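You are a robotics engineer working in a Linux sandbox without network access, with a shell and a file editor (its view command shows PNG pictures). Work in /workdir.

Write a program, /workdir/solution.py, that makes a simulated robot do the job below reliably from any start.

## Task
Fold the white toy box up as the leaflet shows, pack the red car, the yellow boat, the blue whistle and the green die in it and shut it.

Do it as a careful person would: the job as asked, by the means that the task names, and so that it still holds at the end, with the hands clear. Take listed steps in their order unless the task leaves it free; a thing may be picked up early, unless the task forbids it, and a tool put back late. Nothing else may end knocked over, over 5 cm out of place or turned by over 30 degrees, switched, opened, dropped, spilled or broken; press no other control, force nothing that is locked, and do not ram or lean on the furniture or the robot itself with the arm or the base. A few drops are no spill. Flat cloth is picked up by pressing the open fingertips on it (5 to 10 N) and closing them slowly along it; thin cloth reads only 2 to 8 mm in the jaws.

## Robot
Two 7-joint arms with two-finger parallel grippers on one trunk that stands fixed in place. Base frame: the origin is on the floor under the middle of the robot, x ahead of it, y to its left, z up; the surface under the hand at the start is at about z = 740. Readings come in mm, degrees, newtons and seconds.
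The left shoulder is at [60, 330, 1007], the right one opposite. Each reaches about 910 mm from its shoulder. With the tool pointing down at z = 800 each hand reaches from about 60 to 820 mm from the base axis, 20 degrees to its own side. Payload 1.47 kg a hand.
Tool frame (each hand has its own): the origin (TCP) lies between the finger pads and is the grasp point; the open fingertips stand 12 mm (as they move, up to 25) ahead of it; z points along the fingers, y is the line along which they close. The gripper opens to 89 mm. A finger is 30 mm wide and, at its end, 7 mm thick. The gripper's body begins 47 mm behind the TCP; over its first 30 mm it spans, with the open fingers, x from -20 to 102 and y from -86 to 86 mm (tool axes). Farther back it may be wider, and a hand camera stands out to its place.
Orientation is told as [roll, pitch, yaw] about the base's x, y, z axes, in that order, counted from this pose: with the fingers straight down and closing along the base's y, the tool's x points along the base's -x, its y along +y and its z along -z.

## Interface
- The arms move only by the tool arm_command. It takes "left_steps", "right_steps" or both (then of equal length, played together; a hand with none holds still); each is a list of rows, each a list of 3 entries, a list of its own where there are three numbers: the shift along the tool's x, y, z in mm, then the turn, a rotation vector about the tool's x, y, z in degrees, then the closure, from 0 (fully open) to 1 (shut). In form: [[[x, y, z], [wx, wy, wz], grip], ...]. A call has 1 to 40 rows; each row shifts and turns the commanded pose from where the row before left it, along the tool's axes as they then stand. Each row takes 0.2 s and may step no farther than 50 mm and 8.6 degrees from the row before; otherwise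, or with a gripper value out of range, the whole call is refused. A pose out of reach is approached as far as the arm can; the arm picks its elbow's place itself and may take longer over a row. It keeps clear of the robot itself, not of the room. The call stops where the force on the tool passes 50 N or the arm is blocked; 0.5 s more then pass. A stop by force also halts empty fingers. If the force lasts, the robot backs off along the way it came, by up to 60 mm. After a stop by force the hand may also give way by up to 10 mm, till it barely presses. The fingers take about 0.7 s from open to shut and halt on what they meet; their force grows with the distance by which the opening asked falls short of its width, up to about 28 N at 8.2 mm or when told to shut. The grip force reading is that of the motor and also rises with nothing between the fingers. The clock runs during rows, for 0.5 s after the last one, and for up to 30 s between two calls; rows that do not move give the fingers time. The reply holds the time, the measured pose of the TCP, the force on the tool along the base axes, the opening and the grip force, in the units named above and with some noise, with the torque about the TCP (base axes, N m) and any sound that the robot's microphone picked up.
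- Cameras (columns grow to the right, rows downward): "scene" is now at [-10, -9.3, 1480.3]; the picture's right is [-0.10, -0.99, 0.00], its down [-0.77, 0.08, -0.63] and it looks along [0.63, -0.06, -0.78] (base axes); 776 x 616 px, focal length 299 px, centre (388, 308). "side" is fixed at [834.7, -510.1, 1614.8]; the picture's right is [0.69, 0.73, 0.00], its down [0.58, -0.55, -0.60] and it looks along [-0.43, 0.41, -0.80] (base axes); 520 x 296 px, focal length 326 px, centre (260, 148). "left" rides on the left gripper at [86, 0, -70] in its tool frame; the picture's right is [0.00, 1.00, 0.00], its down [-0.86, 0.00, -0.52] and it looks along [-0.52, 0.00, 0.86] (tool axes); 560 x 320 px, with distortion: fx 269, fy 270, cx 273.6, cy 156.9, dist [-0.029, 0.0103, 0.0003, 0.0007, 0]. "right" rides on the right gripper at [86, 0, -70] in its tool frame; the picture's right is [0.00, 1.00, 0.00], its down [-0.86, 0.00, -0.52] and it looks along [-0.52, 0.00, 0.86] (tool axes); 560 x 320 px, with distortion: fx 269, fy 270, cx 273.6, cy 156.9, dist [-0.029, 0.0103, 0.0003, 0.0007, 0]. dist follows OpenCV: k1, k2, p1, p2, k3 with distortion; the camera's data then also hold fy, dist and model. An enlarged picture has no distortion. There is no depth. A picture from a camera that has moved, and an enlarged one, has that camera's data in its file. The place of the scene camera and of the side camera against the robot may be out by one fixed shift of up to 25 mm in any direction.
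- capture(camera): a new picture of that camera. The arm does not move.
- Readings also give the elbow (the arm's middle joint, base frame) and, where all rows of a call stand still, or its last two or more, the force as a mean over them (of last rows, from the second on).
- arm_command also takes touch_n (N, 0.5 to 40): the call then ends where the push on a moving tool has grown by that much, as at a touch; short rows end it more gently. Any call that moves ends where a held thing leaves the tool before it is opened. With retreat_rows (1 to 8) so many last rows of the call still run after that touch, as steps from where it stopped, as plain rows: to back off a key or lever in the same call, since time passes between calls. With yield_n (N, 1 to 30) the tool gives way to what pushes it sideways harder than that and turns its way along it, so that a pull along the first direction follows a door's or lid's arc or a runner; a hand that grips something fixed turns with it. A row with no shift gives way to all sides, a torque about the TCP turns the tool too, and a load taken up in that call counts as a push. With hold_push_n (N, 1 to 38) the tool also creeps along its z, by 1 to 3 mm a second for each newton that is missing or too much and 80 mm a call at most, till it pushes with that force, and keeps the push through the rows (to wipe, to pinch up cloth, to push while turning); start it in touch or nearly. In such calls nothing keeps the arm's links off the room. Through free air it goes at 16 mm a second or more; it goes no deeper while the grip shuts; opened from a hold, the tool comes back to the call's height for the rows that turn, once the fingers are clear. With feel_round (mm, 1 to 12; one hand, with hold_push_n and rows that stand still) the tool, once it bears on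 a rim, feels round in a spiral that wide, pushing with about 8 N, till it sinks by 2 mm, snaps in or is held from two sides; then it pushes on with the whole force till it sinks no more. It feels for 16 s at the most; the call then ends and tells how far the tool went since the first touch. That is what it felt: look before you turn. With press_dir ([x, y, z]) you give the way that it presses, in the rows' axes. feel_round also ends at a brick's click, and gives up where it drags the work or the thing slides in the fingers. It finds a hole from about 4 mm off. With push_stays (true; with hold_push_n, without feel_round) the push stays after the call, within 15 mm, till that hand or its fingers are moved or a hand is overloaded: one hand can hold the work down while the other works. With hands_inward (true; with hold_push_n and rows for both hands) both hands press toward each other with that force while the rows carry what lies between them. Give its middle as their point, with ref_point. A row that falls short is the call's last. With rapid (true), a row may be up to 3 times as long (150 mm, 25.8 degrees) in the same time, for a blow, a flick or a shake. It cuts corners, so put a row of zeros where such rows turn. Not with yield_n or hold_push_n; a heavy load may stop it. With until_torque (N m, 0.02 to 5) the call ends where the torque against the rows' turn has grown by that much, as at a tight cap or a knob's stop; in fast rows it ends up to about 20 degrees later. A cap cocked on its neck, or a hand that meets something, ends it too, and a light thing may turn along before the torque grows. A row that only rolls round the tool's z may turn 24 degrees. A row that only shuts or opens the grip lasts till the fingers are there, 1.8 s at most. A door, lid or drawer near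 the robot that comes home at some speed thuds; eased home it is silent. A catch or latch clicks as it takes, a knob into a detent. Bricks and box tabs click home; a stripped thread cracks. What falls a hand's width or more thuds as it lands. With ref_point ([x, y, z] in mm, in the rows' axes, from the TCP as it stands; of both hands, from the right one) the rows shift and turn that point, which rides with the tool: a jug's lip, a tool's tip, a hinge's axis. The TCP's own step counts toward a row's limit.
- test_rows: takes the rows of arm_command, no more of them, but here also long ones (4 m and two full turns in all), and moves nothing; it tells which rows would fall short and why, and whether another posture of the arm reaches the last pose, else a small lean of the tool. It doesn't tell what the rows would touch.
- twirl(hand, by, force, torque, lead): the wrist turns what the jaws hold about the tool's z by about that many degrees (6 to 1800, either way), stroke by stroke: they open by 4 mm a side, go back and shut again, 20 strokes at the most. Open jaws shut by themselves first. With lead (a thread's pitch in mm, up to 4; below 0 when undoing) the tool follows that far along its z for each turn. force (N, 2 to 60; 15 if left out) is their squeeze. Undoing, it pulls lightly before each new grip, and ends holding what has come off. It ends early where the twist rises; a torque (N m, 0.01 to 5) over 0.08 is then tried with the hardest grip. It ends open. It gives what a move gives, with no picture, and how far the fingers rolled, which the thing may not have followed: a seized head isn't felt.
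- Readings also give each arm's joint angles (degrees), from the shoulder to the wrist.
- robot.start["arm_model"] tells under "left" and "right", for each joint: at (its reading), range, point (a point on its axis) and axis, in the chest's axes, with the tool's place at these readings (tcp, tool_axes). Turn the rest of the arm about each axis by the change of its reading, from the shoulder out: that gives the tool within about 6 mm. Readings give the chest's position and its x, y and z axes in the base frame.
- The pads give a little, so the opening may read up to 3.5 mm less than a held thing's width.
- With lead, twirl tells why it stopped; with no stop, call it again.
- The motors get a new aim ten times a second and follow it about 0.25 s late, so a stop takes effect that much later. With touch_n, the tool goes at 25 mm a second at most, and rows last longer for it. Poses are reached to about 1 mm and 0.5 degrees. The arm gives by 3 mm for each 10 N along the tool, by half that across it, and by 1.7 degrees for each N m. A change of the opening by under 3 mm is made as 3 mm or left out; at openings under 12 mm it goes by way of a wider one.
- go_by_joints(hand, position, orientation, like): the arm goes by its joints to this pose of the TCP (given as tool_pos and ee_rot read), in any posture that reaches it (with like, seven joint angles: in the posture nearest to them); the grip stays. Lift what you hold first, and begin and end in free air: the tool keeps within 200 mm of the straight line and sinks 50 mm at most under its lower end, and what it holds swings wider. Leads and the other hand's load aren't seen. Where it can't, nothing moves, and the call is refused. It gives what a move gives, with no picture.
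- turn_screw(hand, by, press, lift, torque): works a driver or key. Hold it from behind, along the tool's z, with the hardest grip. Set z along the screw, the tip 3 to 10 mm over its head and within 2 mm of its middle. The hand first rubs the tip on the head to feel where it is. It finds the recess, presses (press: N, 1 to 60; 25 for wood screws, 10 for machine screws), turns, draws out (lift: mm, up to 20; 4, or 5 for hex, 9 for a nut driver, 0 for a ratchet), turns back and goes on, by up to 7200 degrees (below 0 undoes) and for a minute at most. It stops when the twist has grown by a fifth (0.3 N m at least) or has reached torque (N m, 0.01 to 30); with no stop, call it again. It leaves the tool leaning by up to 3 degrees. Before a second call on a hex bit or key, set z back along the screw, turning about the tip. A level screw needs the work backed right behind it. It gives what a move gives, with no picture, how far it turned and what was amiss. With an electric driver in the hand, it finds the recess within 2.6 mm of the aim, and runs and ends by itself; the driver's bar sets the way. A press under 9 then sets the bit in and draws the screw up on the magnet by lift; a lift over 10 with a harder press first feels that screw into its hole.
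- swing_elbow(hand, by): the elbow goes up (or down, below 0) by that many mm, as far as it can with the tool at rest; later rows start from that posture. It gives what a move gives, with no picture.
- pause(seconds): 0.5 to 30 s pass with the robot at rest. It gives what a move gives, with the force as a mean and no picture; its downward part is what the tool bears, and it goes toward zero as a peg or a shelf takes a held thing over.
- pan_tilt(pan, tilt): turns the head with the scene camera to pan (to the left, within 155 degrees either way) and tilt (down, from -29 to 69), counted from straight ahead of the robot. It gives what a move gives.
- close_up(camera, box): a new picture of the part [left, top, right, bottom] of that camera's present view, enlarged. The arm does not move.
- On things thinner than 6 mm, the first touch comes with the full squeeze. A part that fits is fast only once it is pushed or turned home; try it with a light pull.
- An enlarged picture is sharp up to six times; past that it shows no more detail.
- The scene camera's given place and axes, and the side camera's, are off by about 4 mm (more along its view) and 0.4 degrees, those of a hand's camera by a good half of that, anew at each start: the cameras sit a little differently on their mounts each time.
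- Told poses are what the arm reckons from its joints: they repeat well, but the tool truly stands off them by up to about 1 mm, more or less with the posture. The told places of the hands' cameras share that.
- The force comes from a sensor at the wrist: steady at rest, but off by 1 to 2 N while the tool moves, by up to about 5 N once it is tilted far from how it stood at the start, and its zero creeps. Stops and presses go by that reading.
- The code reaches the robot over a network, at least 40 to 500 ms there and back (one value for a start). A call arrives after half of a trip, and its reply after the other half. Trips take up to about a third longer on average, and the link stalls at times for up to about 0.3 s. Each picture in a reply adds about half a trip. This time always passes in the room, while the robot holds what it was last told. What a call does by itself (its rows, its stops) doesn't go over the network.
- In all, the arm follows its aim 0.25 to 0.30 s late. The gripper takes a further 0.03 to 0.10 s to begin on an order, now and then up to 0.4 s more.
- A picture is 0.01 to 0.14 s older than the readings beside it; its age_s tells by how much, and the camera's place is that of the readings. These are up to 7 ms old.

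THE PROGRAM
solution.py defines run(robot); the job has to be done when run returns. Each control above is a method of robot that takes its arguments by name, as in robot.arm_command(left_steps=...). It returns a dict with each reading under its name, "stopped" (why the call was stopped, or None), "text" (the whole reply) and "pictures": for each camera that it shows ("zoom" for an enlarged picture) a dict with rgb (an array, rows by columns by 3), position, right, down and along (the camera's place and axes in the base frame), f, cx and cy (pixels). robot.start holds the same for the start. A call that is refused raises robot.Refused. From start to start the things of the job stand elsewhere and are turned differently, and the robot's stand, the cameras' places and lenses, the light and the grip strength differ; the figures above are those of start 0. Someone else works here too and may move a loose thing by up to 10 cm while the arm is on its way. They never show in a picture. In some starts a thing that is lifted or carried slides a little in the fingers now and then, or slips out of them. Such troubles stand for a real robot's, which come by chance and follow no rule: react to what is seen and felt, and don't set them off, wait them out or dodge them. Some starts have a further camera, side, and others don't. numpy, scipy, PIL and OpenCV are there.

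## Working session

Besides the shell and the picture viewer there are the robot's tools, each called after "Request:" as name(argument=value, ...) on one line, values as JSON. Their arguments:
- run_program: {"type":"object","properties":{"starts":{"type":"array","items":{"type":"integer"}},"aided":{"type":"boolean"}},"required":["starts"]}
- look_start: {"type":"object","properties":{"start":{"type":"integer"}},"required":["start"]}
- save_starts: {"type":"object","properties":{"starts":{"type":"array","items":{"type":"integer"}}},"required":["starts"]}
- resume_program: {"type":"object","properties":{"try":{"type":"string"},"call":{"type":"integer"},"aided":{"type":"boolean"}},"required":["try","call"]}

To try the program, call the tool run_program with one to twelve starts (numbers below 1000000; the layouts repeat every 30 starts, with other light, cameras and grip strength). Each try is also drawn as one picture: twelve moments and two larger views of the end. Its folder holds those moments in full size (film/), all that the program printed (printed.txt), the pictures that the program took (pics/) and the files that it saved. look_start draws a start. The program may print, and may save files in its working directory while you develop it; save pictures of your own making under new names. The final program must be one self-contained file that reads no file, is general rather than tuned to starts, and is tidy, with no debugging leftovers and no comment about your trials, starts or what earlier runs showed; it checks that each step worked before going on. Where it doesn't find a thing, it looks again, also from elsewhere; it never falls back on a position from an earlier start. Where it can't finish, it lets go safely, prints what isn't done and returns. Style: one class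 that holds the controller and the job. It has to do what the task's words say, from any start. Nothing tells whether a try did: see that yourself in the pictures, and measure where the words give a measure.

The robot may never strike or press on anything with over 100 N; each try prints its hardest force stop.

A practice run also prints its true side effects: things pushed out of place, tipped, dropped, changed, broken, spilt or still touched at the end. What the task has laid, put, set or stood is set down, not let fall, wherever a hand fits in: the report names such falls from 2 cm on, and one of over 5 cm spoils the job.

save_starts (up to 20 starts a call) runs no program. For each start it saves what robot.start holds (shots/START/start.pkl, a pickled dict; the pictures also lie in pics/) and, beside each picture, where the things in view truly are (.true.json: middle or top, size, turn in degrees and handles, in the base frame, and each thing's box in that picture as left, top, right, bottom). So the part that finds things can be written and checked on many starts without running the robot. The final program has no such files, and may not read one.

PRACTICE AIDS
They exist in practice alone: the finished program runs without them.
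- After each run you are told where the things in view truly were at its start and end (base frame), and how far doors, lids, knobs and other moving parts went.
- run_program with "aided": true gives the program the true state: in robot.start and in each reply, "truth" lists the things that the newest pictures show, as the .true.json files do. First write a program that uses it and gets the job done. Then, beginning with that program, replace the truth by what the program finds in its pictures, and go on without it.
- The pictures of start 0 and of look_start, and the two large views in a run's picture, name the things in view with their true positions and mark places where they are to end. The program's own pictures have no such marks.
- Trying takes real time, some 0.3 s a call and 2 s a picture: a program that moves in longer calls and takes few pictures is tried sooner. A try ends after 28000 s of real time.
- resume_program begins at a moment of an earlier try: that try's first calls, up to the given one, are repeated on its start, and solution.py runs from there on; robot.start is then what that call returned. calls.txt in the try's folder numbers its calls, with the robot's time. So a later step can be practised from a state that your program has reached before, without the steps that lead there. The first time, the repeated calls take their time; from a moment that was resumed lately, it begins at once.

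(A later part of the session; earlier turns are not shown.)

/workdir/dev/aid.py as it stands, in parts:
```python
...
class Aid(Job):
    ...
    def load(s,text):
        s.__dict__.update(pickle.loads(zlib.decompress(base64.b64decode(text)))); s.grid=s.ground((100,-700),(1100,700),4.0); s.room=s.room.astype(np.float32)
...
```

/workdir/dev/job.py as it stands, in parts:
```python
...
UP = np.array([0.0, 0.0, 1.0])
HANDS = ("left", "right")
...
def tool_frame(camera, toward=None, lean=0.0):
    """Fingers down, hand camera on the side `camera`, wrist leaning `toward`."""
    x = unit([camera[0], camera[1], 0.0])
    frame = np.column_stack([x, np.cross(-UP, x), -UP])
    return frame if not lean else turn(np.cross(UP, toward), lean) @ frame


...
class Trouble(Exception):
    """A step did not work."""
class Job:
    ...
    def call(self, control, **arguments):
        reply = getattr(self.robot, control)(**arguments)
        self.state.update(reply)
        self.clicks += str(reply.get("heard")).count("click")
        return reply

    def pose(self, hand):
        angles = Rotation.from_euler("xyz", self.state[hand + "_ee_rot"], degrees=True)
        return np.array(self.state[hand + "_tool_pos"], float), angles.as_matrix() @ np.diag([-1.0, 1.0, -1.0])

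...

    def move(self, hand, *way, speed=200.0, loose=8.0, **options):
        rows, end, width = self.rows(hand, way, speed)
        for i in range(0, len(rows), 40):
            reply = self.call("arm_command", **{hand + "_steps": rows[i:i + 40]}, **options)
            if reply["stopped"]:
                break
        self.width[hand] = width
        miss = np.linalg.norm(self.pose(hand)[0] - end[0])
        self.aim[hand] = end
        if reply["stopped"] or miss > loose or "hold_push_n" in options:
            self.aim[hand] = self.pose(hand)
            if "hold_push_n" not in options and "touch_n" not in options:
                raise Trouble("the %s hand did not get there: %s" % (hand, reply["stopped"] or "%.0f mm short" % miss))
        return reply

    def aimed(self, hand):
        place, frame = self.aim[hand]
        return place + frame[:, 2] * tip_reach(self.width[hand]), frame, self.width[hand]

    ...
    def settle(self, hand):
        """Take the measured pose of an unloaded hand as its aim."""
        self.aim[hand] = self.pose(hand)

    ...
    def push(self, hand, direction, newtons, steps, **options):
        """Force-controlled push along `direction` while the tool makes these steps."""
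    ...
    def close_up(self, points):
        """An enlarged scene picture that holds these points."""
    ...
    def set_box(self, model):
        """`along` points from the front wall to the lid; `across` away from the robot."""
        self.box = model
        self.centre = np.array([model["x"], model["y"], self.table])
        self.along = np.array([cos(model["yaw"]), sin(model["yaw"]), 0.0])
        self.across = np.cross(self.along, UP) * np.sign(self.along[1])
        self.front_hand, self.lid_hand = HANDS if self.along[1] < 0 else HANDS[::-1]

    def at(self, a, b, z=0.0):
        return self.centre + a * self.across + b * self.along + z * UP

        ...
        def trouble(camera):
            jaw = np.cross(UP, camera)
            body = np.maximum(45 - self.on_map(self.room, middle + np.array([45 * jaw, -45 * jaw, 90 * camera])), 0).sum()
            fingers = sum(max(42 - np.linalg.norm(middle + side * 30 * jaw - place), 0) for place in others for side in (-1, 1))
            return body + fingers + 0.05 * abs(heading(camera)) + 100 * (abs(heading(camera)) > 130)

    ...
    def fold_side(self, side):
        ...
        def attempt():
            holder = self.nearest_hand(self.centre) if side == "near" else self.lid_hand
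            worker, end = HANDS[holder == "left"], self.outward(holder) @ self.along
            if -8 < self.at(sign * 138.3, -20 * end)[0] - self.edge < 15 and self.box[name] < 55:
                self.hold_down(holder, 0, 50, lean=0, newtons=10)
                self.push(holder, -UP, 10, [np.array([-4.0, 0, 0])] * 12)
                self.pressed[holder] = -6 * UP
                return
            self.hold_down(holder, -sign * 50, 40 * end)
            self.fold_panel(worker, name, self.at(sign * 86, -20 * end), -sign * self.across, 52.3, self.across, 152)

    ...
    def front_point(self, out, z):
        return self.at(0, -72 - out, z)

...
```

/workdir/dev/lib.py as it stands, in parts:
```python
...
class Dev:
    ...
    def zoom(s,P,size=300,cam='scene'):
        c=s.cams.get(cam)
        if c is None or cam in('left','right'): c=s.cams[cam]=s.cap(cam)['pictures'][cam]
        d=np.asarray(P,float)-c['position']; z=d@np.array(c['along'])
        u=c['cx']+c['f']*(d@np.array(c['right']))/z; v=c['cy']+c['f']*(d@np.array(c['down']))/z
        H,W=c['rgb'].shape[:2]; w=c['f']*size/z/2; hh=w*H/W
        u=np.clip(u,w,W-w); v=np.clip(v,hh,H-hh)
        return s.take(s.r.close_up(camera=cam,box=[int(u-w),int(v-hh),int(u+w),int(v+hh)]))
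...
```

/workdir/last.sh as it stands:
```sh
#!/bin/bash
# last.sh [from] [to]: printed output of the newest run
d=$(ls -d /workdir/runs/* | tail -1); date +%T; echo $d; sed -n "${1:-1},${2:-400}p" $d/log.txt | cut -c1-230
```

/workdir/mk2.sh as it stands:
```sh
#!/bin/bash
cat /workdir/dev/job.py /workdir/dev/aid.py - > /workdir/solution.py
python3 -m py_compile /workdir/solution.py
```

Request:
run_program(starts=[1,4], aided=true)

```text
start 1: the program ran to its end; ended at 83 s after 52 calls; force stops 0; side effects: none; picture: runs/052_start1/film.png
truly, at the start (base frame, mm): white toy box middle [557.0, 73.0, 741.0], turned 179.0 degrees; red car middle [514.0, 417.0, 749.0], turned -73.0 degrees; white toy box inside top [557.0, 72.0, 742.0], turned 179.0 degrees; yellow boat middle [820.0, -345.0, 750.0], turned -41.0 degrees; blue whistle middle [647.0, -408.0, 748.0], turned -94.0 degrees; green die middle [678.0, 366.0, 750.0], turned 95.0 degrees; white toy box inner wall middle [561.0, 227.0, 741.0], turned to -0.0 degrees (shut 90.0, open 0.0); white toy box right front ear middle [448.0, 174.0, 741.0], turned to -0.0 degrees (shut 90.0, open 0.0); white toy box wall top middle [560.0, 199.0, 741.0], turned to -0.0 degrees (shut 90.0, open 0.0); white toy box front wall middle [559.0, 171.0, 741.0], turned to -0.0 degrees (shut 90.0, open 0.0); white toy box right lid wing middle [450.0, -121.0, 741.0], turned to 0.0 degrees (shut 90.0, open 0.0); white toy box lid flap middle [550.0, -210.0, 741.0], turned to 0.0 degrees (shut 90.0, open 0.0); white toy box right side middle [445.0, 75.0, 741.0], turned to -0.0 degrees (shut 90.0, open 0.0); white toy box left front ear middle [671.0, 169.0, 741.0], turned to -0.0 degrees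 (shut 90.0, open 0.0); white toy box lid middle [552.0, -120.0, 741.0], turned to 0.0 degrees (shut 90.0, open 0.0); white toy box right back ear middle [443.0, -22.0, 741.0], turned to 0.0 degrees (shut 90.0, open 0.0)
truly, at the end (base frame, mm): white toy box middle [522.0, 72.0, 741.0], turned 179.0 degrees; red car middle [514.0, 417.0, 749.0], turned -73.0 degrees; white toy box inside top [521.0, 71.0, 742.0], turned 179.0 degrees; yellow boat middle [820.0, -345.0, 750.0], turned -41.0 degrees; blue whistle middle [647.0, -408.0, 748.0], turned -94.0 degrees; green die middle [678.0, 366.0, 750.0], turned 95.0 degrees; white toy box back wall middle [519.0, -26.0, 741.0], turned to -0.0 degrees (shut 90.0, open 0.0); white toy box right side middle [409.0, 74.0, 741.0], turned to 0.2 degrees (shut 90.0, open 0.0); white toy box right back ear middle [407.0, -23.0, 741.0], turned to 0.1 degrees (shut 90.0, open 0.0); white toy box left side middle [634.0, 69.0, 741.0], turned to 0.2 degrees (shut 90.0, open 0.0); white toy box left back ear middle [631.0, -28.0, 741.0], turned to 0.2 degrees (shut 90.0, open 0.0); white toy box lid middle [517.0, -121.0, 741.0], turned to -0.0 degrees (shut 90.0, open 0.0); white toy box front wall middle [524.0, 170.0, 741.0], turned to 0.1 degrees (shut 90.0, open 0.0); white toy box right lid wing middle [414.0, -122.0, 741.0], turned to 0.0 degrees (shut 90.0, open 0.0); white toy box wall top middle [525.0, 198.0, 741.0], turned to -0.0 degrees (shut 90.0, open 0.0); white toy box right front ear middle [412.0, 173.0, 741.0], turned to 0.3 degrees (shut 90.0, open 0.0)
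truly, parts that move: white toy box inner wall turns from 90 (shut) to 0 (open) degrees: -0 at the start, -0 to -0 on the way, -0 at the end; white toy box right front ear turns from 90 (shut) to 0 (open) degrees: -0 at the start, -0 to 0.3 on the way, 0.3 at the end; white toy box wall top turns from 90 (shut) to 0 (open) degrees: -0 at the start, -0.1 to -0 on the way, -0 at the end; white toy box front wall turns from 90 (shut) to 0 (open) degrees: -0 at the start, -0 to 0.1 on the way, 0.1 at the end; white toy box right lid wing turns from 90 (shut) to 0 (open) degrees: 0 at the start, 0 to 0 on the way, 0 at the end; white toy box lid flap turns from 90 (shut) to 0 (open) degrees: 0 at the start, 0 to 0 on the way, 0 at the end; white toy box right side turns from 90 (shut) to 0 (open) degrees: -0 at the start, -0 to 0.2 on the way, 0.2 at the end; white toy box left front ear turns from 90 (shut) to 0 (open) degrees: -0 at the start, -0 to -0 on the way, -0 at the end

ANGLES Rs=0.2 Ls=0.2 fw=0.1 top=-0.0 in=-0.0 bw=-0.0 lid=-0.0 flap=0.0 Lw=0.0 Rw=0.0 Lfe=-0.0 Rfe=0.3 Lbe=0.2 Rbe=0.1

start 4: the program ran to its end; ended at 402 s after 204 calls; force stops 0; side effects: order box inner is still touched; picture: runs/052_start4/film.png
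truly, at the start (base frame, mm): white toy box middle [528.0, -16.0, 741.0], turned -5.0 degrees; red car middle [402.0, 342.0, 749.0], turned -80.0 degrees; white toy box inside top [528.0, -15.0, 742.0], turned -5.0 degrees; yellow boat middle [594.0, -256.0, 750.0], turned -21.0 degrees; blue whistle middle [733.0, -248.0, 748.0], turned 135.0 degrees; green die middle [527.0, 325.0, 750.0], turned -95.0 degrees; white toy box right front ear middle [630.0, -125.0, 741.0], turned to -0.0 degrees (shut 90.0, open 0.0); white toy box inner wall middle [513.0, -170.0, 741.0], turned to -0.0 degrees (shut 90.0, open 0.0); white toy box wall top middle [516.0, -142.0, 741.0], turned to -0.0 degrees (shut 90.0, open 0.0); white toy box front wall middle [519.0, -114.0, 741.0], turned to -0.0 degrees (shut 90.0, open 0.0); white toy box left lid wing middle [443.0, 189.0, 741.0], turned to 0.0 degrees (shut 90.0, open 0.0); white toy box lid flap middle [553.0, 266.0, 741.0], turned to 0.0 degrees (shut 90.0, open 0.0); white toy box lid middle [545.0, 176.0, 741.0], turned to 0.0 degrees (shut 90.0, open 0.0); white toy box right side middle [639.0, -26.0, 741.0], turned to -0.0 degrees (shut 90.0, open 0.0); white toy box left front ear middle [407.0, -104.0, 741.0], turned to -0.0 degrees (shut 90.0, open 0.0); white toy box left back ear middle [425.0, 91.0, 741.0], turned to 0.0 degrees (shut 90.0, open 0.0)
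truly, at the end (base frame, mm): white toy box middle [479.0, -50.0, 741.0], turned -1.0 degrees; red car middle [402.0, 342.0, 749.0], turned -80.0 degrees; white toy box inside top [479.0, -49.0, 742.0], turned -1.0 degrees; yellow boat middle [616.0, -308.0, 750.0], turned 92.0 degrees; blue whistle middle [733.0, -248.0, 748.0], turned 135.0 degrees; green die middle [520.0, 388.0, 750.0], turned 180.0 degrees; white toy box inner wall middle [478.0, -106.0, 776.0], turned to 118.3 degrees (shut 90.0, open 0.0); white toy box wall top middle [478.0, -122.0, 795.0], turned to 27.1 degrees (shut 90.0, open 0.0); white toy box front wall middle [478.0, -123.0, 767.0], turned to 89.5 degrees (shut 90.0, open 0.0); white toy box back wall middle [480.0, 48.0, 741.0], turned to 0.0 degrees (shut 90.0, open 0.0); white toy box left back ear middle [420.0, 20.0, 768.0], turned to 88.9 degrees (shut 90.0, open 0.0); white toy box right front ear middle [536.0, -121.0, 768.0], turned to 89.6 degrees (shut 90.0, open 0.0); white toy box left front ear middle [420.0, -120.0, 768.0], turned to 89.6 degrees (shut 90.0, open 0.0); white toy box right back ear middle [539.0, 18.0, 768.0], turned to 90.4 degrees (shut 90.0, open 0.0); white toy box right side middle [566.0, -51.0, 767.0], turned to 86.9 degrees (shut 90.0, open 0.0); white toy box left side middle [392.0, -50.0, 767.0], turned to 86.9 degrees (shut 90.0, open 0.0)
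truly, parts that move: white toy box right front ear turns from 90 (shut) to 0 (open) degrees: -0 at the start, -22.2 to 155.8 on the way, 89.6 at the end; white toy box inner wall turns from 90 (shut) to 0 (open) degrees: -0 at the start, -0 to 133.4 on the way, 118.3 at the end; white toy box wall top turns from 90 (shut) to 0 (open) degrees: -0 at the start, -2.9 to 34.2 on the way, 27.1 at the end; white toy box front wall turns from 90 (shut) to 0 (open) degrees: -0 at the start, -0.1 to 89.7 on the way, 89.5 at the end; white toy box left lid wing turns from 90 (shut) to 0 (open) degrees: 0 at the start, 0 to 0 on the way, 0 at the end; white toy box lid flap turns from 90 (shut) to 0 (open) degrees: 0 at the start, 0 to 0 on the way, 0 at the end; white toy box lid turns from 90 (shut) to 0 (open) degrees: 0 at the start, -0.3 to 0.1 on the way, -0.3 at the end; white toy box right side turns from 90 (shut) to 0 (open) degrees: -0 at the start, -0 to 147.1 on the way, 86.9 at the end

ANGLES Rs=86.9 Ls=86.9 fw=89.5 top=27.1 in=118.3 bw=0.0 lid=-0.3 flap=0.0 Lw=0.0 Rw=0.2 Lfe=89.6 Rfe=89.6 Lbe=88.9 Rbe=90.4
```

```bash
cd /workdir; cat > sum.sh <<'EOF'
#!/bin/bash
# sum.sh RUNDIR-PREFIX: steps and mishaps
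for d in /workdir/runs/$1*; do echo "== $d"; grep -E "^STEP|Trying|^END|ANGLES|Trouble|Error|table " $d/log.txt | cut -c1-${2:-150}; done
EOF
chmod +x sum.sh; ./sum.sh 052
```

```text
== /workdir/runs/052_start1
STEP 0 at call 0: find the blank and the toys
  table 740.4 edge 410 mount [-10.2 -12.1  -0.    0.4   0.5   0.1] goal {'x': np.float64(506.0), 'y': np.float64(50.0), 'yaw': np.float64(-90.0)}
STEP 1 at call 37: fold up the near side
    raise Trouble("the %s hand did not get there: %s" % (hand, reply["stopped"] or "%.0f mm short" % miss))
<run_path>.Trouble: the left hand did not get there: 11 mm short
ANGLES Rs=0.2 Ls=0.2 fw=0.1 top=-0.0 in=-0.0 bw=-0.0 lid=-0.0 flap=0.0 Lw=0.0 Rw=0.0 Lfe=-0.0 Rfe=0.3 Lbe=0.2 Rbe=0.1
== /workdir/runs/052_start4
STEP 0 at call 0: find the blank and the toys
  table 740.6 edge 364 mount [14.9 -5.9  6.7 -0.3 -0.1  0.2] goal {'x': np.float64(479.5), 'y': np.float64(-50.0), 'yaw': np.float64(90.0)}
STEP 1 at call 37: fold up the near side
STEP 2 at call 113: fold up the far side
STEP 3 at call 135: fold in the front ears
STEP 4 at call 154: fold in the back ears
STEP 5 at call 173: fold and lock the front wall
Trying again: the right hand did not get there: 10 mm short
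    raise Trouble("the %s hand did not get there: %s" % (hand, reply["stopped"] or "%.0f mm short" % miss))
<run_path>.Trouble: the left hand did not get there: stopped in row 4 (right hand): the held thing left the tool; the commanded pose is now the measur
ANGLES Rs=86.9 Ls=86.9 fw=89.5 top=27.1 in=118.3 bw=0.0 lid=-0.3 flap=0.0 Lw=0.0 Rw=0.2 Lfe=89.6 Rfe=89.6 Lbe=88.9 Rbe=90.4
```

```bash
cd /workdir; sed -n '/^STEP 1/,/^Trace/p' runs/052_start1/log.txt | grep -v TOY | cut -c1-150; echo; sed -n '/^STEP 1/,$p' runs/052_start4/log.txt | grep -E "SEE|TOY.*(left|right)" | cut -c1-140; sed -n '/^STEP 5/,/^Trace/p' runs/052_start4/log.txt | tail -22 | cut -c1-150
```

```text
STEP 1 at call 37: fold up the near side
  SEE 46 scene 0.98 [556.6  72.  268.7] err[-1.4 -1.  -0.3] 
47 75s l[-0.2 49.9  3.8] w0.0 e245 L[0 0 0] R[1 0 0]    
48 77s l[ 0.3 49.9  1.2] w0.0 e245 L[-1  1 10] R[0 0 0]  box[558  72 741] 179/0  
  SEE 49 scene 0.97 [556.6  71.9 268.7] err[-1.4 -0.1 -0.3] 
50 81s l[-43.5  50.4   1.4] w0.0 e248 L[ 4  0 10] R[0 0 0]  box[524  71 741] 179/0  
51 82s l[-49.9  48.9   8.7] w0.0 e250 L[0 0 0] R[0 0 0]  box[522  72 741] 179/0  
ames), attempt, done)
    ~~~~~~~~~~~~^^^^^^^^^^^^^^^^^^^^^^^^^^^^^^^^^^^^^^^^^^^^^^^^^^^^^^^^^^^^^^^
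  File "solution.py", line 791, in achieve
    self.withdraw(hand)
    ~~~~~~~~~~~~~^^^^^^
  File "solution.py", line 761, in withdraw
    self.let_up(hand)
    ~~~~~~~~~~~^^^^^^
  File "solution.py", line 841, in let_up
    self.move(hand, (tip, frame, width), (tip + 10 * UP, frame, width), speed=60)
    ~~~~~~~~~^^^^^^^^^^^^^^^^^^^^^^^^^^^^^^^^^^^^^^^^^^^^^^^^^^^^^^^^^^^^^^^^^^^^
  File "solution.py", line 200, in move
    raise Trouble("the %s hand did not get there: %s" % (hand, reply["stopped"] or "%.0f mm short" % miss))
<run_path>.Trouble: the left hand did not get there: 11 mm short

ANGLES Rs=0.2 Ls=0.2 fw=0.1 top=-0.0 in=-0.0 bw=-0.0 lid=-0.0 flap=0.0 Lw=0.0 Rw=0.0 Lfe=-0.0 Rfe=0.3 Lbe=0.2 Rbe=0.1

  TOY 45 right yellow boat misfit 0.10 [ 595.1 -259.1] err[ 1.1 -3.1 -5.6]
  TOY 63 left green die misfit 0.08 [524.1 326.1] err[ -2.9   1.1 -85. ]
  SEE 74 scene 0.98 [529.6 -14.7  85. ] err[0.6 0.3 0. ] 
  SEE 77 scene 0.98 [529.7 -14.6  85.1] err[0.7 0.4 0.1] 
  SEE 98 scene 0.80 [530.6 -14.9  84.4] err[1.6 0.1 0.4] ns=87
  SEE 107 scene 0.80 [530.5 -14.9  84.4] err[1.5 0.1 0.4] ns=87
  SEE 113 scene 0.81 [481.5 -50.8  90.2] err[1.5 0.2 0.2] ns=87
  SEE 114 scene 0.81 [481.4 -50.9  90.2] err[1.4 0.1 0.2] ns=87
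  SEE 118 scene 0.76 [481.4 -51.1  90.2] err[ 1.4 -0.1  0.2] ns=87
  SEE 135 scene 0.78 [480.2 -51.4  89.4] err[ 1.2 -0.4  0.4] ns=87 fs=87
  SEE 136 scene 0.86 [480.2 -51.3  89.4] err[ 1.2 -0.3  0.4] ns=87 nfe=-13 fs=87 ffe=-7
  SEE 140 scene 0.85 [480.1 -51.3  89.5] err[1.1 0.7 0.5] ns=87 nfe=-13 fs=87 ffe=-7
  SEE 154 scene 0.83 [479.8 -51.1  89.4] err[ 0.8 -0.1  0.4] ns=85 nfe=90 fs=84 ffe=92
  SEE 155 scene 0.90 [479.8 -51.1  89.4] err[ 0.8 -0.1  0.4] ns=85 nfe=90 nbe=-12 fs=82 ffe=92 fbe=-8
  SEE 159 scene 0.91 [480.1 -50.9  89.5] err[1.1 0.1 0.5] ns=85 nfe=89 nbe=-12 fs=82 ffe=92 fbe=-8
  SEE 173 scene 0.89 [479.8 -50.9  89.4] err[0.8 0.1 0.4] ns=84 nfe=90 nbe=89 fs=81 ffe=92 fbe=91
  SEE 174 scene 0.89 [479.8 -51.2  89.4] err[ 0.8 -0.2  0.4] ns=83 nfe=90 nbe=89 fs=81 ffe=92 fbe=91
  SEE 178 scene 0.84 [480.2 -51.2  89.5] err[ 1.2 -0.2  0.5] ns=83 nfe=90 nbe=89 fs=81 ffe=92 fbe=91
196 386s pause L[-2  0 35] R[-2 -2  7] in=5   
197 388s r[   1.6 -101.5   73.9] w2.0 e311 L[-1  0 34] R[-2 -3  4] in=33 top=-0 fw=58   
198 391s r[  1.5 -99.9  75.3] w40.0 e310 L[-1  0 34] R[0 0 0] in=32 fw=48   
199 392s r[  0.8 -99.9 117.3] w40.0 e310 L[-2  0 35] R[0 0 0]    
200 394s r[   0.2 -168.    71.8] w40.0 e319 L[-2  1 35] R[0 0 0]    
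201 398s r[  1.3 -56.1  32.1] w37.6 e285 L[ 0  0 34] R[-5 -1 18] Rfe=90 in=114 top=19 fw=90 Rs=85   
Trying again: the right hand did not get there: 10 mm short
202 400s l[ 0.9 50.5  3.6] w12.0 e259 L[ 2 -2  2] R[-3 -2 10] in=116 top=34 Rs=86 Ls=86   
203 402s l[-8.  73.9 20.1] w12.0 e269 L[ 1 -1  0] R[-1  0  1] in=118 top=27 box[479 -50 741] -1/0 stopped in row 4 (right hand): the held thing left t
f.recover(hand)
    ~~~~~~~~~~~~^^^^^^
  File "solution.py", line 777, in recover
    self.shift(hand, -60 * self.aim[hand][1][:, 2], speed=80, loose=60)
    ~~~~~~~~~~^^^^^^^^^^^^^^^^^^^^^^^^^^^^^^^^^^^^^^^^^^^^^^^^^^^^^^^^^
  File "solution.py", line 209, in shift
    return self.move(hand, (tip + by, frame, width), **options)
           ~~~~~~~~~^^^^^^^^^^^^^^^^^^^^^^^^^^^^^^^^^^^^^^^^^^^
  File "solution.py", line 200, in move
    raise Trouble("the %s hand did not get there: %s" % (hand, reply["stopped"] or "%.0f mm short" % miss))
<run_path>.Trouble: the left hand did not get there: stopped in row 4 (right hand): the held thing left the tool; the commanded pose is now the measur

ANGLES Rs=86.9 Ls=86.9 fw=89.5 top=27.1 in=118.3 bw=0.0 lid=-0.3 flap=0.0 Lw=0.0 Rw=0.2 Lfe=89.6 Rfe=89.6 Lbe=88.9 Rbe=90.4
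```

```bash
cd /workdir; for r in 036 037 041; do echo == $r; sed -n '/^def body/,$p' runs/${r}_start1/solution.py | cut -c1-190 | head -24;  head -16 runs/${r}_start1/log.txt | cut -c1-120; done; sed -n '/^STEP 5/,/^196/p' runs/052_start4/log.txt | tail -9 | cut -c1-120
```

```text
== 036
def body(j):
    j.cap(); j.locate()
    hand=j.front_hand
    j.width[hand]=0.
    def t(f,*a,**k):
        try: f(*a,**k)
        except Trouble as e: print('T',e)
    for i in range(3):
        t(j.shift,hand,-3.5*UP,speed=20,loose=20)
    print(j.state['text'])
    j.zoom(j.at(0,-30,20),300)
    j.jaws(hand,14.)
    j.settle(hand)
    t(j.shift,hand,25*UP,speed=50,loose=20)
    j.jaws(hand,0.)
    for i in range(4):
        t(j.shift,hand,-5*UP,speed=20,loose=20)
    j.jaws(hand,24.)
    j.shift(hand,80*UP)
    j.zoom(j.at(0,-30,20),300)
1 303s capture L[0 3 0] R[ 0 -2  4] in=125 fw=90 top=55 Rfe=90 Lfe=90 Lbe=81 Rbe=84 Ls=88 Rs=88 box[521  49 741] -179/0 
2 305s l[ -0.5 -69.2  12.7] w6 e292 L[-3  3  6] R[ 1 -2  4]    
3 306s l[ -0.3 -69.   12.6] w6 e292 L[-6  4 11] R[ 1 -2  4]    
4 307s l[  0.1 -68.8  12.6] w6 e291 L[-9  6 20] R[ 2 -2  3]  box[522  48 741] -179/0  
clock: 307.1
left_tool_pos: [519.9, 117.7, 776.6]
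left_ee_rot: [-0.2, -0.1, -179.5]
left_force: [-8.9, 6.0, 20.0]
left_ft_torque: [0.16, 0.34, -0.05]
left_gripper_width: 6.5
left_gripper_force: 28.0
left_joint angles: [7.9, 25.0, 17.2, 119.6, -12.2, 37.2, 33.9]
left_elbow: [226.0, 291.1, 1251.0]
right_tool_pos: [522.1, -9.4, 764.9]
right_ee_rot: [-26.2, 1.0, -179.1]
right_force: [1.6, -1.8, 3.2]
== 037
def body(j):
    j.cap(); j.locate()
    hand=j.front_hand
    j.width[hand]=0.
    def t(f,*a,**k):
        try: f(*a,**k)
        except Trouble as e: print('T',e)
    j.jaws(hand,14.)
    j.settle(hand)
    fr=tool_frame(j.across,-j.across,45)
    t(j.move,hand,(j.at(30,-69.5,34),fr,14.),speed=50)
    j.jaws(hand,9.)
    j.zoom(j.at(0,-60,40),260)
    for i in range(7):
        t(j.shift,hand,-3*UP,speed=20,loose=20)
        if j.force(hand)[2]>22: break
    j.zoom(j.at(0,-60,40),260)
    j.jaws(hand,0.)
    j.wait(1)
    j.jaws(hand,24.)
    t(j.shift,hand,80*UP,loose=30)
    j.zoom(j.at(0,-30,20),300)
1 303s capture L[0 3 0] R[ 0 -2  4] in=125 fw=90 top=55 Rfe=90 Lfe=90 Lbe=81 Rbe=84 Ls=88 Rs=88 box[521  49 741] -179/0 
2 305s l[ -0.3 -68.5  13.4] w14 e292 L[ 0 -1  1] R[ 1 -1  4] top=46   
3 308s l[ 30.2 -69.   34.5] w14 e230 L[ 0 -2  1] R[3 0 4] in=122 top=43 box[524  52 741] 179/0  
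4 309s l[ 29.9 -70.3  33.7] w10 e230 L[-1  0  0] R[2 0 4] in=126 top=46   
6 311s l[ 30.4 -70.   32.5] w10 e230 L[-2  2  3] R[2 0 4]    
7 312s l[ 30.8 -70.2  29.6] w10 e228 L[0 1 3] R[2 0 4] top=48 box[524  51 741] 179/0  
8 313s l[ 30.  -69.8  26.4] w10 e227 L[-1  0  0] R[ 1 -1  2]   stopped in row 1 (left hand): the held thing left the too
T the left hand did not get there: stopped in row 1 (left hand): the held thing left the tool; the commanded pose is now
9 314s l[ 30.5 -70.   24.2] w10 e226 L[-1  0  2] R[ 1 -1  1] top=49   
10 316s l[ 30.4 -70.   20.9] w10 e225 L[0 0 2] R[ 1 -1  1]    
11 317s l[ 30.4 -70.2  18.8] w10 e224 L[-1  0  4] R[1 0 1] top=50   
12 318s l[ 30.2 -70.   18.1] w9 e224 L[-2  1 10] R[2 0 1] in=124 top=52   
14 320s l[ 30.6 -71.   17.8] w7 e224 L[-3  2 12] R[ 1 -1  1] in=125 top=54   
15 322s pause L[-2  2 10] R[ 2 -1  1]    
16 324s l[ 30.  -71.3  18.4] w24 e225 L[0 0 2] R[1 0 1] in=120 top=49   
17 325s l[ 29.6 -70.1  94. ] w24 e268 L[0 0 0] R[ 2 -1  1] in=74 fw=52 top=30 Rfe=89 Lfe=89 box[524  58 741] -180/0  
== 041
def body(j):
    j.cap(); j.locate()
    j.shift(j.lid_hand,60*UP)
    j.fold_lid_flaps()
    j.stand_by(j.front_hand); j.stand_by(j.lid_hand)
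    j.zoom(j.at(0,120,20),450)
1 338s capture L[ 0 -1  0] R[1 0 2] top=90 Rbe=84 Lbe=81 in=89 fw=90 Lfe=90 Rs=90 Ls=89 box[525  50 741] 179/0  [('taken
2 340s r[-2.3 47.8 63.7] w0 e290 L[ 0 -1  0] R[1 0 0]    
3 344s r[-54.7 340.8 169. ] w0 e320 L[ 0 -1  0] R[ 0  0 -1]    
4 347s l[  0.6 160.2   7.7] w0 e228 L[0 0 0] R[ 0  0 -1]    
5 349s l[  0.5 159.7   1.9] w0 e230 L[-3  3 29] R[0 0 0]    
6 353s r[  0.5 324.8   2.6] w0 e331 L[-3  3 29] R[0 0 0]    
7 355s r[ -0.3 324.5   0.2] w0 e331 L[-3  3 29] R[-2 -1  6]    
8 356s r[  0.  324.4   0.2] w0 e331 L[-3  3 29] R[-1 -1  2]    
9 358s r[  0.6 320.4   0.4] w0 e329 L[-3  3 29] R[ 1 -7  2]    
10 359s r[  0.6 320.3   1.6] w0 e329 L[-3  3 29] R[ 2 -6  0] flap=1   
11 361s r[  0.4 319.5   9.8] w0 e328 L[-3  3 29] R[ 0 -8 -1] flap=12   
12 363s r[  0.4 311.3  19.4] w0 e327 L[-3  3 28] R[ 1  0 -1] flap=0   
slipped
13 364s r[ -0.5 327.5  23.5] w0 e330 L[-3  3 29] R[1 0 0]    
14 366s r[ -0.8 324.6   2.6] w0 e330 L[-3  3 29] R[1 0 0]    
15 367s r[ -1.1 324.2   0.4] w0 e330 L[-2  3 28] R[-1  0  6]    
188 360s r[  -1.2 -120.3   46.3] w0.0 e311 L[-2  0 35] R[ 0 -2  0] in=101 top=12 fw=12   
189 361s r[  -1.4 -187.    32.9] w0.0 e323 L[-2  1 36] R[0 0 0] in=50 top=1 fw=1   
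190 364s r[   0.4 -109.    29.1] w0.0 e306 L[-2  0 35] R[ 0 -1  1] in=133 top=9 fw=4   
191 367s pause L[-2  0 35] R[ 0 -1  1]    
192 370s r[  -0.3 -193.8   18.1] w0.0 e324 L[-2  1 35] R[0 0 0] in=74 top=1 fw=-0   
193 374s r[   0.9 -131.5   25.9] w43.9 e317 L[-2  0 35] R[0 0 0]    
194 377s r[   1.1 -128.3   26.1] w2.0 e317 L[-2  0 34] R[-2  2  1] in=88   
195 381s r[  1.7 -73.6  82.5] w2.0 e306 L[-2  0 34] R[-3 -2  8] in=6 top=-3 fw=87 box[480 -51 741] -1/0  
196 386s pause L[-2  0 35] R[-2 -2  7] in=5   
```

```bash
cd /workdir; for r in 034 035; do echo == $r; sed -n '/^def body/,$p' runs/${r}_start1/solution.py | cut -c1-210 | head -20;  tail -16 runs/${r}_start1/log.txt | cut -c1-120; done
```

```text
== 034
def body(j):
    j.cap(); j.locate()
    j.fold_ears(-1)
    j.fold_ears(1)
    j.fold_front(); j.zoom()
    j.fold_lid_flaps(); j.zoom()
60 289s l[  0.1 -59.6  51.5] w37 e346 L[1 1 1] R[-2 -1 31] top=11 in=78   
61 290s l[  0.3 -57.   44.1] w37 e339 L[0 0 1] R[-1  0 30] Lfe=90 top=12 in=91   
62 292s l[ -0.7 -57.7  34.5] w34 e311 L[ 0 -1  1] R[-2  0 31] top=14 in=111   
63 294s l[  0.8 -58.2  23. ] w32 e290 L[ 0 -1  3] R[-2 -1 31] fw=90 top=19 in=123   
64 296s l[  0.1 -62.   14.9] w22 e291 L[-1 -1  1] R[1 0 3] Ls=87 top=33 in=124 box[520  50 741] -179/0 stopped in row 2 
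e 379, in fold_front
    self.roll_over()
    ~~~~~~~~~~~~~~^^
  File "solution.py", line 366, in roll_over
    self.move(hand, straddle(*p), speed=40)
    ~~~~~~~~~^^^^^^^^^^^^^^^^^^^^^^^^^^^^^^
  File "solution.py", line 117, in move
    raise Trouble("the %s hand did not get there: %s" % (hand, reply["stopped"] or "%.0f mm short" % miss))
<run_path>.Trouble: the left hand did not get there: stopped in row 2 (left hand): the held thing left the tool; the com

ANGLES Rs=87.5 Ls=87.3 fw=90.0 top=32.4 in=124.5 bw=0.0 lid=-0.2 flap=0.0 Lw=0.0 Rw=0.0 Lfe=89.6 Rfe=89.7 Lbe=81.4 Rbe=8
== 035
def body(j):
    j.cap(); j.locate()
    hand=j.front_hand
    j.width[hand]=31.
    def straddle(out, z, lean, width):
        frame = tool_frame(j.across, -j.along, lean)
        gap = frame[:, 1] * np.sign(frame[:, 1] @ -j.along)
        return j.front_point(out, z) + gap * width / 2, frame, width
    for p in [(-24,16,0,26),(-18,14,0,20),(-12,14,0,14),(-6,14,0,6),(-3,14,0,0)]:
        try: j.move(hand, straddle(*p), speed=30)
        except Trouble as e: print('T',e)
    j.wait(1)
    j.zoom()
    j.jaws(hand,24.)
    j.shift(hand,80*UP)
    j.stand_by(hand)
    j.zoom(j.at(0,-30,20),300)
    j.zoom(j.at(0,-30,20),300,'side') if 'side' in j.cams else None
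1 294s capture L[ 0 -1  3] R[-2 -1 31] in=123 top=20 fw=90 Lbe=81 Rfe=90 Rbe=84 Lfe=90 Ls=86 Rs=87 box[520  49 741] -179
2 295s l[ -0.1 -60.4  16.6] w26 e290 L[ 0 -2  3] R[-2 -1 31] in=125 top=26   
3 297s l[ -1.1 -64.3  13.2] w19 e290 L[ 0 -1  1] R[ 1 -1  3] in=127 top=35 Ls=88 box[520  50 741] -179/0 stopped in row 
T the left hand did not get there: stopped in row 1 (left hand): the held thing left the tool; the commanded pose is now
4 299s l[  0.4 -66.8  13.5] w13 e292 L[-1  0  0] R[ 1 -1  4] top=43 box[521  50 741] -179/0  
5 300s l[  0.2 -69.7  13.6] w6 e292 L[1 2 0] R[ 1 -2  4] top=53 Rs=88 box[521  49 741] -179/0  
6 301s l[  0.2 -69.7  13.3] w6 e292 L[0 2 0] R[ 0 -2  4] in=125 top=55   
7 303s pause L[0 3 0] R[ 0 -2  4]    
9 305s l[  0.9 -68.4  13.4] w24 e292 L[ 0 -1  1] R[ 1 -1  4] in=120 top=44   
10 306s l[  0.3 -69.7  93.4] w24 e300 L[0 0 0] R[1 0 3] in=72 top=27 fw=52 box[521  50 741] -179/0  
11 309s l[ -55.8 -242.3  169.3] w24 e320 L[0 0 0] R[1 0 4]    
ANGLES Rs=88.3 Ls=88.2 fw=51.9 top=27.4 in=72.5 bw=0.0 lid=-0.0 Lfe=88.8 Rfe=89.0 Lbe=81.4 Rbe=84.1
```

```bash
cd /workdir; cat > mk3.sh <<'EOF'
#!/bin/bash
# mk3.sh runs/DIR NN  <<body : like mk2.sh, with the saved state of step NN as STATE
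( cat /workdir/dev/job.py /workdir/dev/aid.py; echo "STATE='$(cat /workdir/$1/state$2.txt)'"; cat - ) > /workdir/solution.py
python3 -m py_compile /workdir/solution.py
EOF
chmod +x mk3.sh; python3 - <<'EOF'
s=open('dev/job.py').read()
def rep(a,b):
    global s
    assert s.count(a)==1,a
    s=s.replace(a,b)
rep('''                self.push(holder, -UP, 10, [np.array([-4.0, 0, 0])] * 12)
                self.pressed[holder] = -6 * UP
                return
''','''                self.push(holder, -UP, 10, [np.array([-4.0, 0, 0])] * 9)
                self.pressed[holder] = np.zeros(3)
                return self.set_box({**self.box, "x": self.box["x"] - 26})
''')
rep('''        self.move(hand, (tip, frame, width), (tip + 10 * UP, frame, width), speed=60)
''','''        self.move(hand, (tip, frame, width), (tip + 15 * UP, frame, width), speed=60, loose=40)
        self.settle(hand)
''')
# a stop caused by something sliding out of the fingers is only a failure when carrying
a=s.index('    def move(self'); b=s.index('    def aimed(')
s=s[:a]+'''    def move(self, hand, *way, speed=200.0, loose=8.0, **options):
        """Go through waypoints. Without a touch limit, a stop or a miss by over `loose` mm is trouble."""
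        rows, end, width = self.rows(hand, way, speed)
        for i in range(0, len(rows), 40):
            reply = self.call("arm_command", **{hand + "_steps": rows[i:i + 40]}, **options)
            if reply["stopped"]:
                break
        self.width[hand] = width
        miss = np.linalg.norm(self.pose(hand)[0] - end[0])
        self.aim[hand] = end
        if reply["stopped"] or miss > loose:
            self.settle(hand)
            if "touch_n" not in options:
                raise Trouble("the %s hand did not get there: %s" % (hand, reply["stopped"] or "%.0f mm short" % miss))
        return reply

'''+s[b:]
open('dev/job.py','w').write(s)
EOF
grep -n "^ *20[01]" runs/052_start4/calls.txt | cut -c1-120; ./mk3.sh runs/052_start4 05 <<'EOF'
def body(j):
    j.load(STATE)
    for h in HANDS: j.settle(h)
    hand=j.front_hand; j.width[hand]=40.
    def straddle(out, z, lean, width):
        frame = tool_frame(j.across, -j.along, lean)
        gap = frame[:, 1] * np.sign(frame[:, 1] @ -j.along)
        return j.front_point(out, z) + gap * width / 2, frame, width
    for p in [(10, 72, 15, 40), (-15, 68, 25, 40), (-30, 60, 25, 38), (-32, 52, 22, 37),(-31.5,45,16,35.5),(-31, 38, 10, 34),(-30,30,5,32.5), (-29, 22, 0, 31)]:
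        j.move(hand,straddle(*p),speed=40,loose=30)
        if p[1] in (52,38,30,22): j.close_up(np.array([j.at(0,-130,0),j.at(0,10,0),j.at(0,-60,130),j.at(-90,-60,0)]))
EOF
```

```text
200:200 393.5 s arm_command
201:201 398.4 s arm_command
```

Request:
resume_program(try="052_start4", call=200, aided=true)

```text
start 4: the program ran to its end; ended at 407 s after 12 calls; force stops 0; side effects: order box is still touched; order box inner is still touched; picture: runs/053_start4/film.png
truly, at the start (base frame, mm): white toy box middle [528.0, -16.0, 741.0], turned -5.0 degrees; red car middle [402.0, 342.0, 749.0], turned -80.0 degrees; white toy box inside top [528.0, -15.0, 742.0], turned -5.0 degrees; yellow boat middle [594.0, -256.0, 750.0], turned -21.0 degrees; blue whistle middle [733.0, -248.0, 748.0], turned 135.0 degrees; green die middle [527.0, 325.0, 750.0], turned -95.0 degrees; white toy box right front ear middle [630.0, -125.0, 741.0], turned to -0.0 degrees (shut 90.0, open 0.0); white toy box inner wall middle [513.0, -170.0, 741.0], turned to -0.0 degrees (shut 90.0, open 0.0); white toy box wall top middle [516.0, -142.0, 741.0], turned to -0.0 degrees (shut 90.0, open 0.0); white toy box front wall middle [519.0, -114.0, 741.0], turned to -0.0 degrees (shut 90.0, open 0.0); white toy box left lid wing middle [443.0, 189.0, 741.0], turned to 0.0 degrees (shut 90.0, open 0.0); white toy box lid flap middle [553.0, 266.0, 741.0], turned to 0.0 degrees (shut 90.0, open 0.0); white toy box lid middle [545.0, 176.0, 741.0], turned to 0.0 degrees (shut 90.0, open 0.0); white toy box right side middle [639.0, -26.0, 741.0], turned to -0.0 degrees (shut 90.0, open 0.0); white toy box left front ear middle [407.0, -104.0, 741.0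], turned to -0.0 degrees (shut 90.0, open 0.0); white toy box left back ear middle [425.0, 91.0, 741.0], turned to 0.0 degrees (shut 90.0, open 0.0)
truly, at the end (base frame, mm): white toy box middle [480.0, -51.0, 741.0], turned -1.0 degrees; red car middle [402.0, 342.0, 749.0], turned -80.0 degrees; white toy box inside top [480.0, -49.0, 742.0], turned -1.0 degrees; yellow boat middle [616.0, -308.0, 750.0], turned 92.0 degrees; blue whistle middle [733.0, -248.0, 748.0], turned 135.0 degrees; green die middle [520.0, 388.0, 750.0], turned 180.0 degrees; white toy box inner wall middle [479.0, -105.0, 778.0], turned to 117.3 degrees (shut 90.0, open 0.0); white toy box wall top middle [479.0, -122.0, 795.0], turned to 23.8 degrees (shut 90.0, open 0.0); white toy box front wall middle [479.0, -123.0, 767.0], turned to 89.7 degrees (shut 90.0, open 0.0); white toy box back wall middle [481.0, 48.0, 741.0], turned to 0.4 degrees (shut 90.0, open 0.0); white toy box right back ear middle [541.0, 18.0, 768.0], turned to 90.5 degrees (shut 90.0, open 0.0); white toy box right front ear middle [537.0, -121.0, 769.0], turned to 89.6 degrees (shut 90.0, open 0.0); white toy box left back ear middle [421.0, 21.0, 768.0], turned to 89.0 degrees (shut 90.0, open 0.0); white toy box left front ear middle [420.0, -120.0, 769.0], turned to 89.6 degrees (shut 90.0, open 0.0); white toy box right side middle [568.0, -52.0, 767.0], turned to 86.0 degrees (shut 90.0, open 0.0); white toy box left side middle [392.0, -49.0, 767.0], turned to 86.0 degrees (shut 90.0, open 0.0)
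truly, parts that move: white toy box right front ear turns from 90 (shut) to 0 (open) degrees: -0 at the start, -22.2 to 155.8 on the way, 89.6 at the end; white toy box inner wall turns from 90 (shut) to 0 (open) degrees: -0 at the start, -0 to 133.4 on the way, 117.3 at the end; white toy box wall top turns from 90 (shut) to 0 (open) degrees: -0 at the start, -2.9 to 23.8 on the way, 23.8 at the end; white toy box front wall turns from 90 (shut) to 0 (open) degrees: -0 at the start, -0.1 to 90.8 on the way, 89.7 at the end; white toy box left lid wing turns from 90 (shut) to 0 (open) degrees: 0 at the start, 0 to 0 on the way, 0 at the end; white toy box lid flap turns from 90 (shut) to 0 (open) degrees: 0 at the start, 0 to 0 on the way, 0 at the end; white toy box lid turns from 90 (shut) to 0 (open) degrees: 0 at the start, -0.3 to 0.1 on the way, -0.3 at the end; white toy box right side turns from 90 (shut) to 0 (open) degrees: -0 at the start, -0 to 147.1 on the way, 86 at the end
11 406s r[  1.6 -57.5  24.2] w30.4 e284 L[-1  0 34] R[2 1 4] in=117 top=24 Ls=86 Rs=86 Rfe=90   
ANGLES Rs=85.9 Ls=85.9 fw=89.7 top=23.7 in=117.1 bw=0.4 Lfe=89.6 Rfe=89.6 Lbe=89.0 Rbe=90.5
```

```bash
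cd /workdir; ./last.sh | cut -c1-130; python3 - <<'EOF'
import cv2,glob,numpy as np
z=sorted(glob.glob('runs/053_start4/pics/*zoom.png'))[-4:]
cv2.imwrite('dev/m.png',np.hstack([cv2.resize(cv2.imread(f),(388,308),interpolation=cv2.INTER_AREA) for f in z]))
EOF
```

```text
12:51:26
/workdir/runs/053_start4
1 396s r[   0.7 -101.3   67. ] w40.0 e319 L[-1  0 35] R[-1 -1  0] in=53 Lbe=89 Rbe=90 top=2 Ls=84 Rs=81 fw=72 Rfe=92 Lfe=89 box[48
2 398s r[  1.2 -75.4  60.2] w40.0 e324 L[-1  0 34] R[-1 -1  0] in=59 fw=88   
3 399s r[  0.6 -59.1  52.8] w36.8 e322 L[-1  0 34] R[-1 -1  1] in=78 top=6 fw=90 Lfe=91   
4 400s r[  0.9 -57.4  47.3] w37.2 e318 L[-1  0 34] R[-3 -2  4] in=90 top=7 Rs=82 Lfe=94   
6 402s r[  1.4 -57.9  41.7] w34.8 e311 L[-1  0 34] R[0 0 2] in=102 top=9 Rs=84 Rfe=90 Lfe=90   
7 403s r[  0.5 -57.4  37.4] w34.8 e302 L[-1  0 34] R[-1 -1  5] in=110 top=10   
9 404s r[  1.6 -56.6  33.1] w32.4 e294 L[-1  0 34] R[-2  0  8] in=113 top=14 Rs=85   
10 404s close_up L[-1  0 34] R[-2  0  8] top=15   [('5.97 times; it has an f, cx and cy of it', '')]
11 406s r[  1.6 -57.5  24.2] w30.4 e284 L[-1  0 34] R[2 1 4] in=117 top=24 Ls=86 Rs=86 Rfe=90   
ANGLES Rs=85.9 Ls=85.9 fw=89.7 top=23.7 in=117.1 bw=0.4 Lfe=89.6 Rfe=89.6 Lbe=89.0 Rbe=90.5
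```

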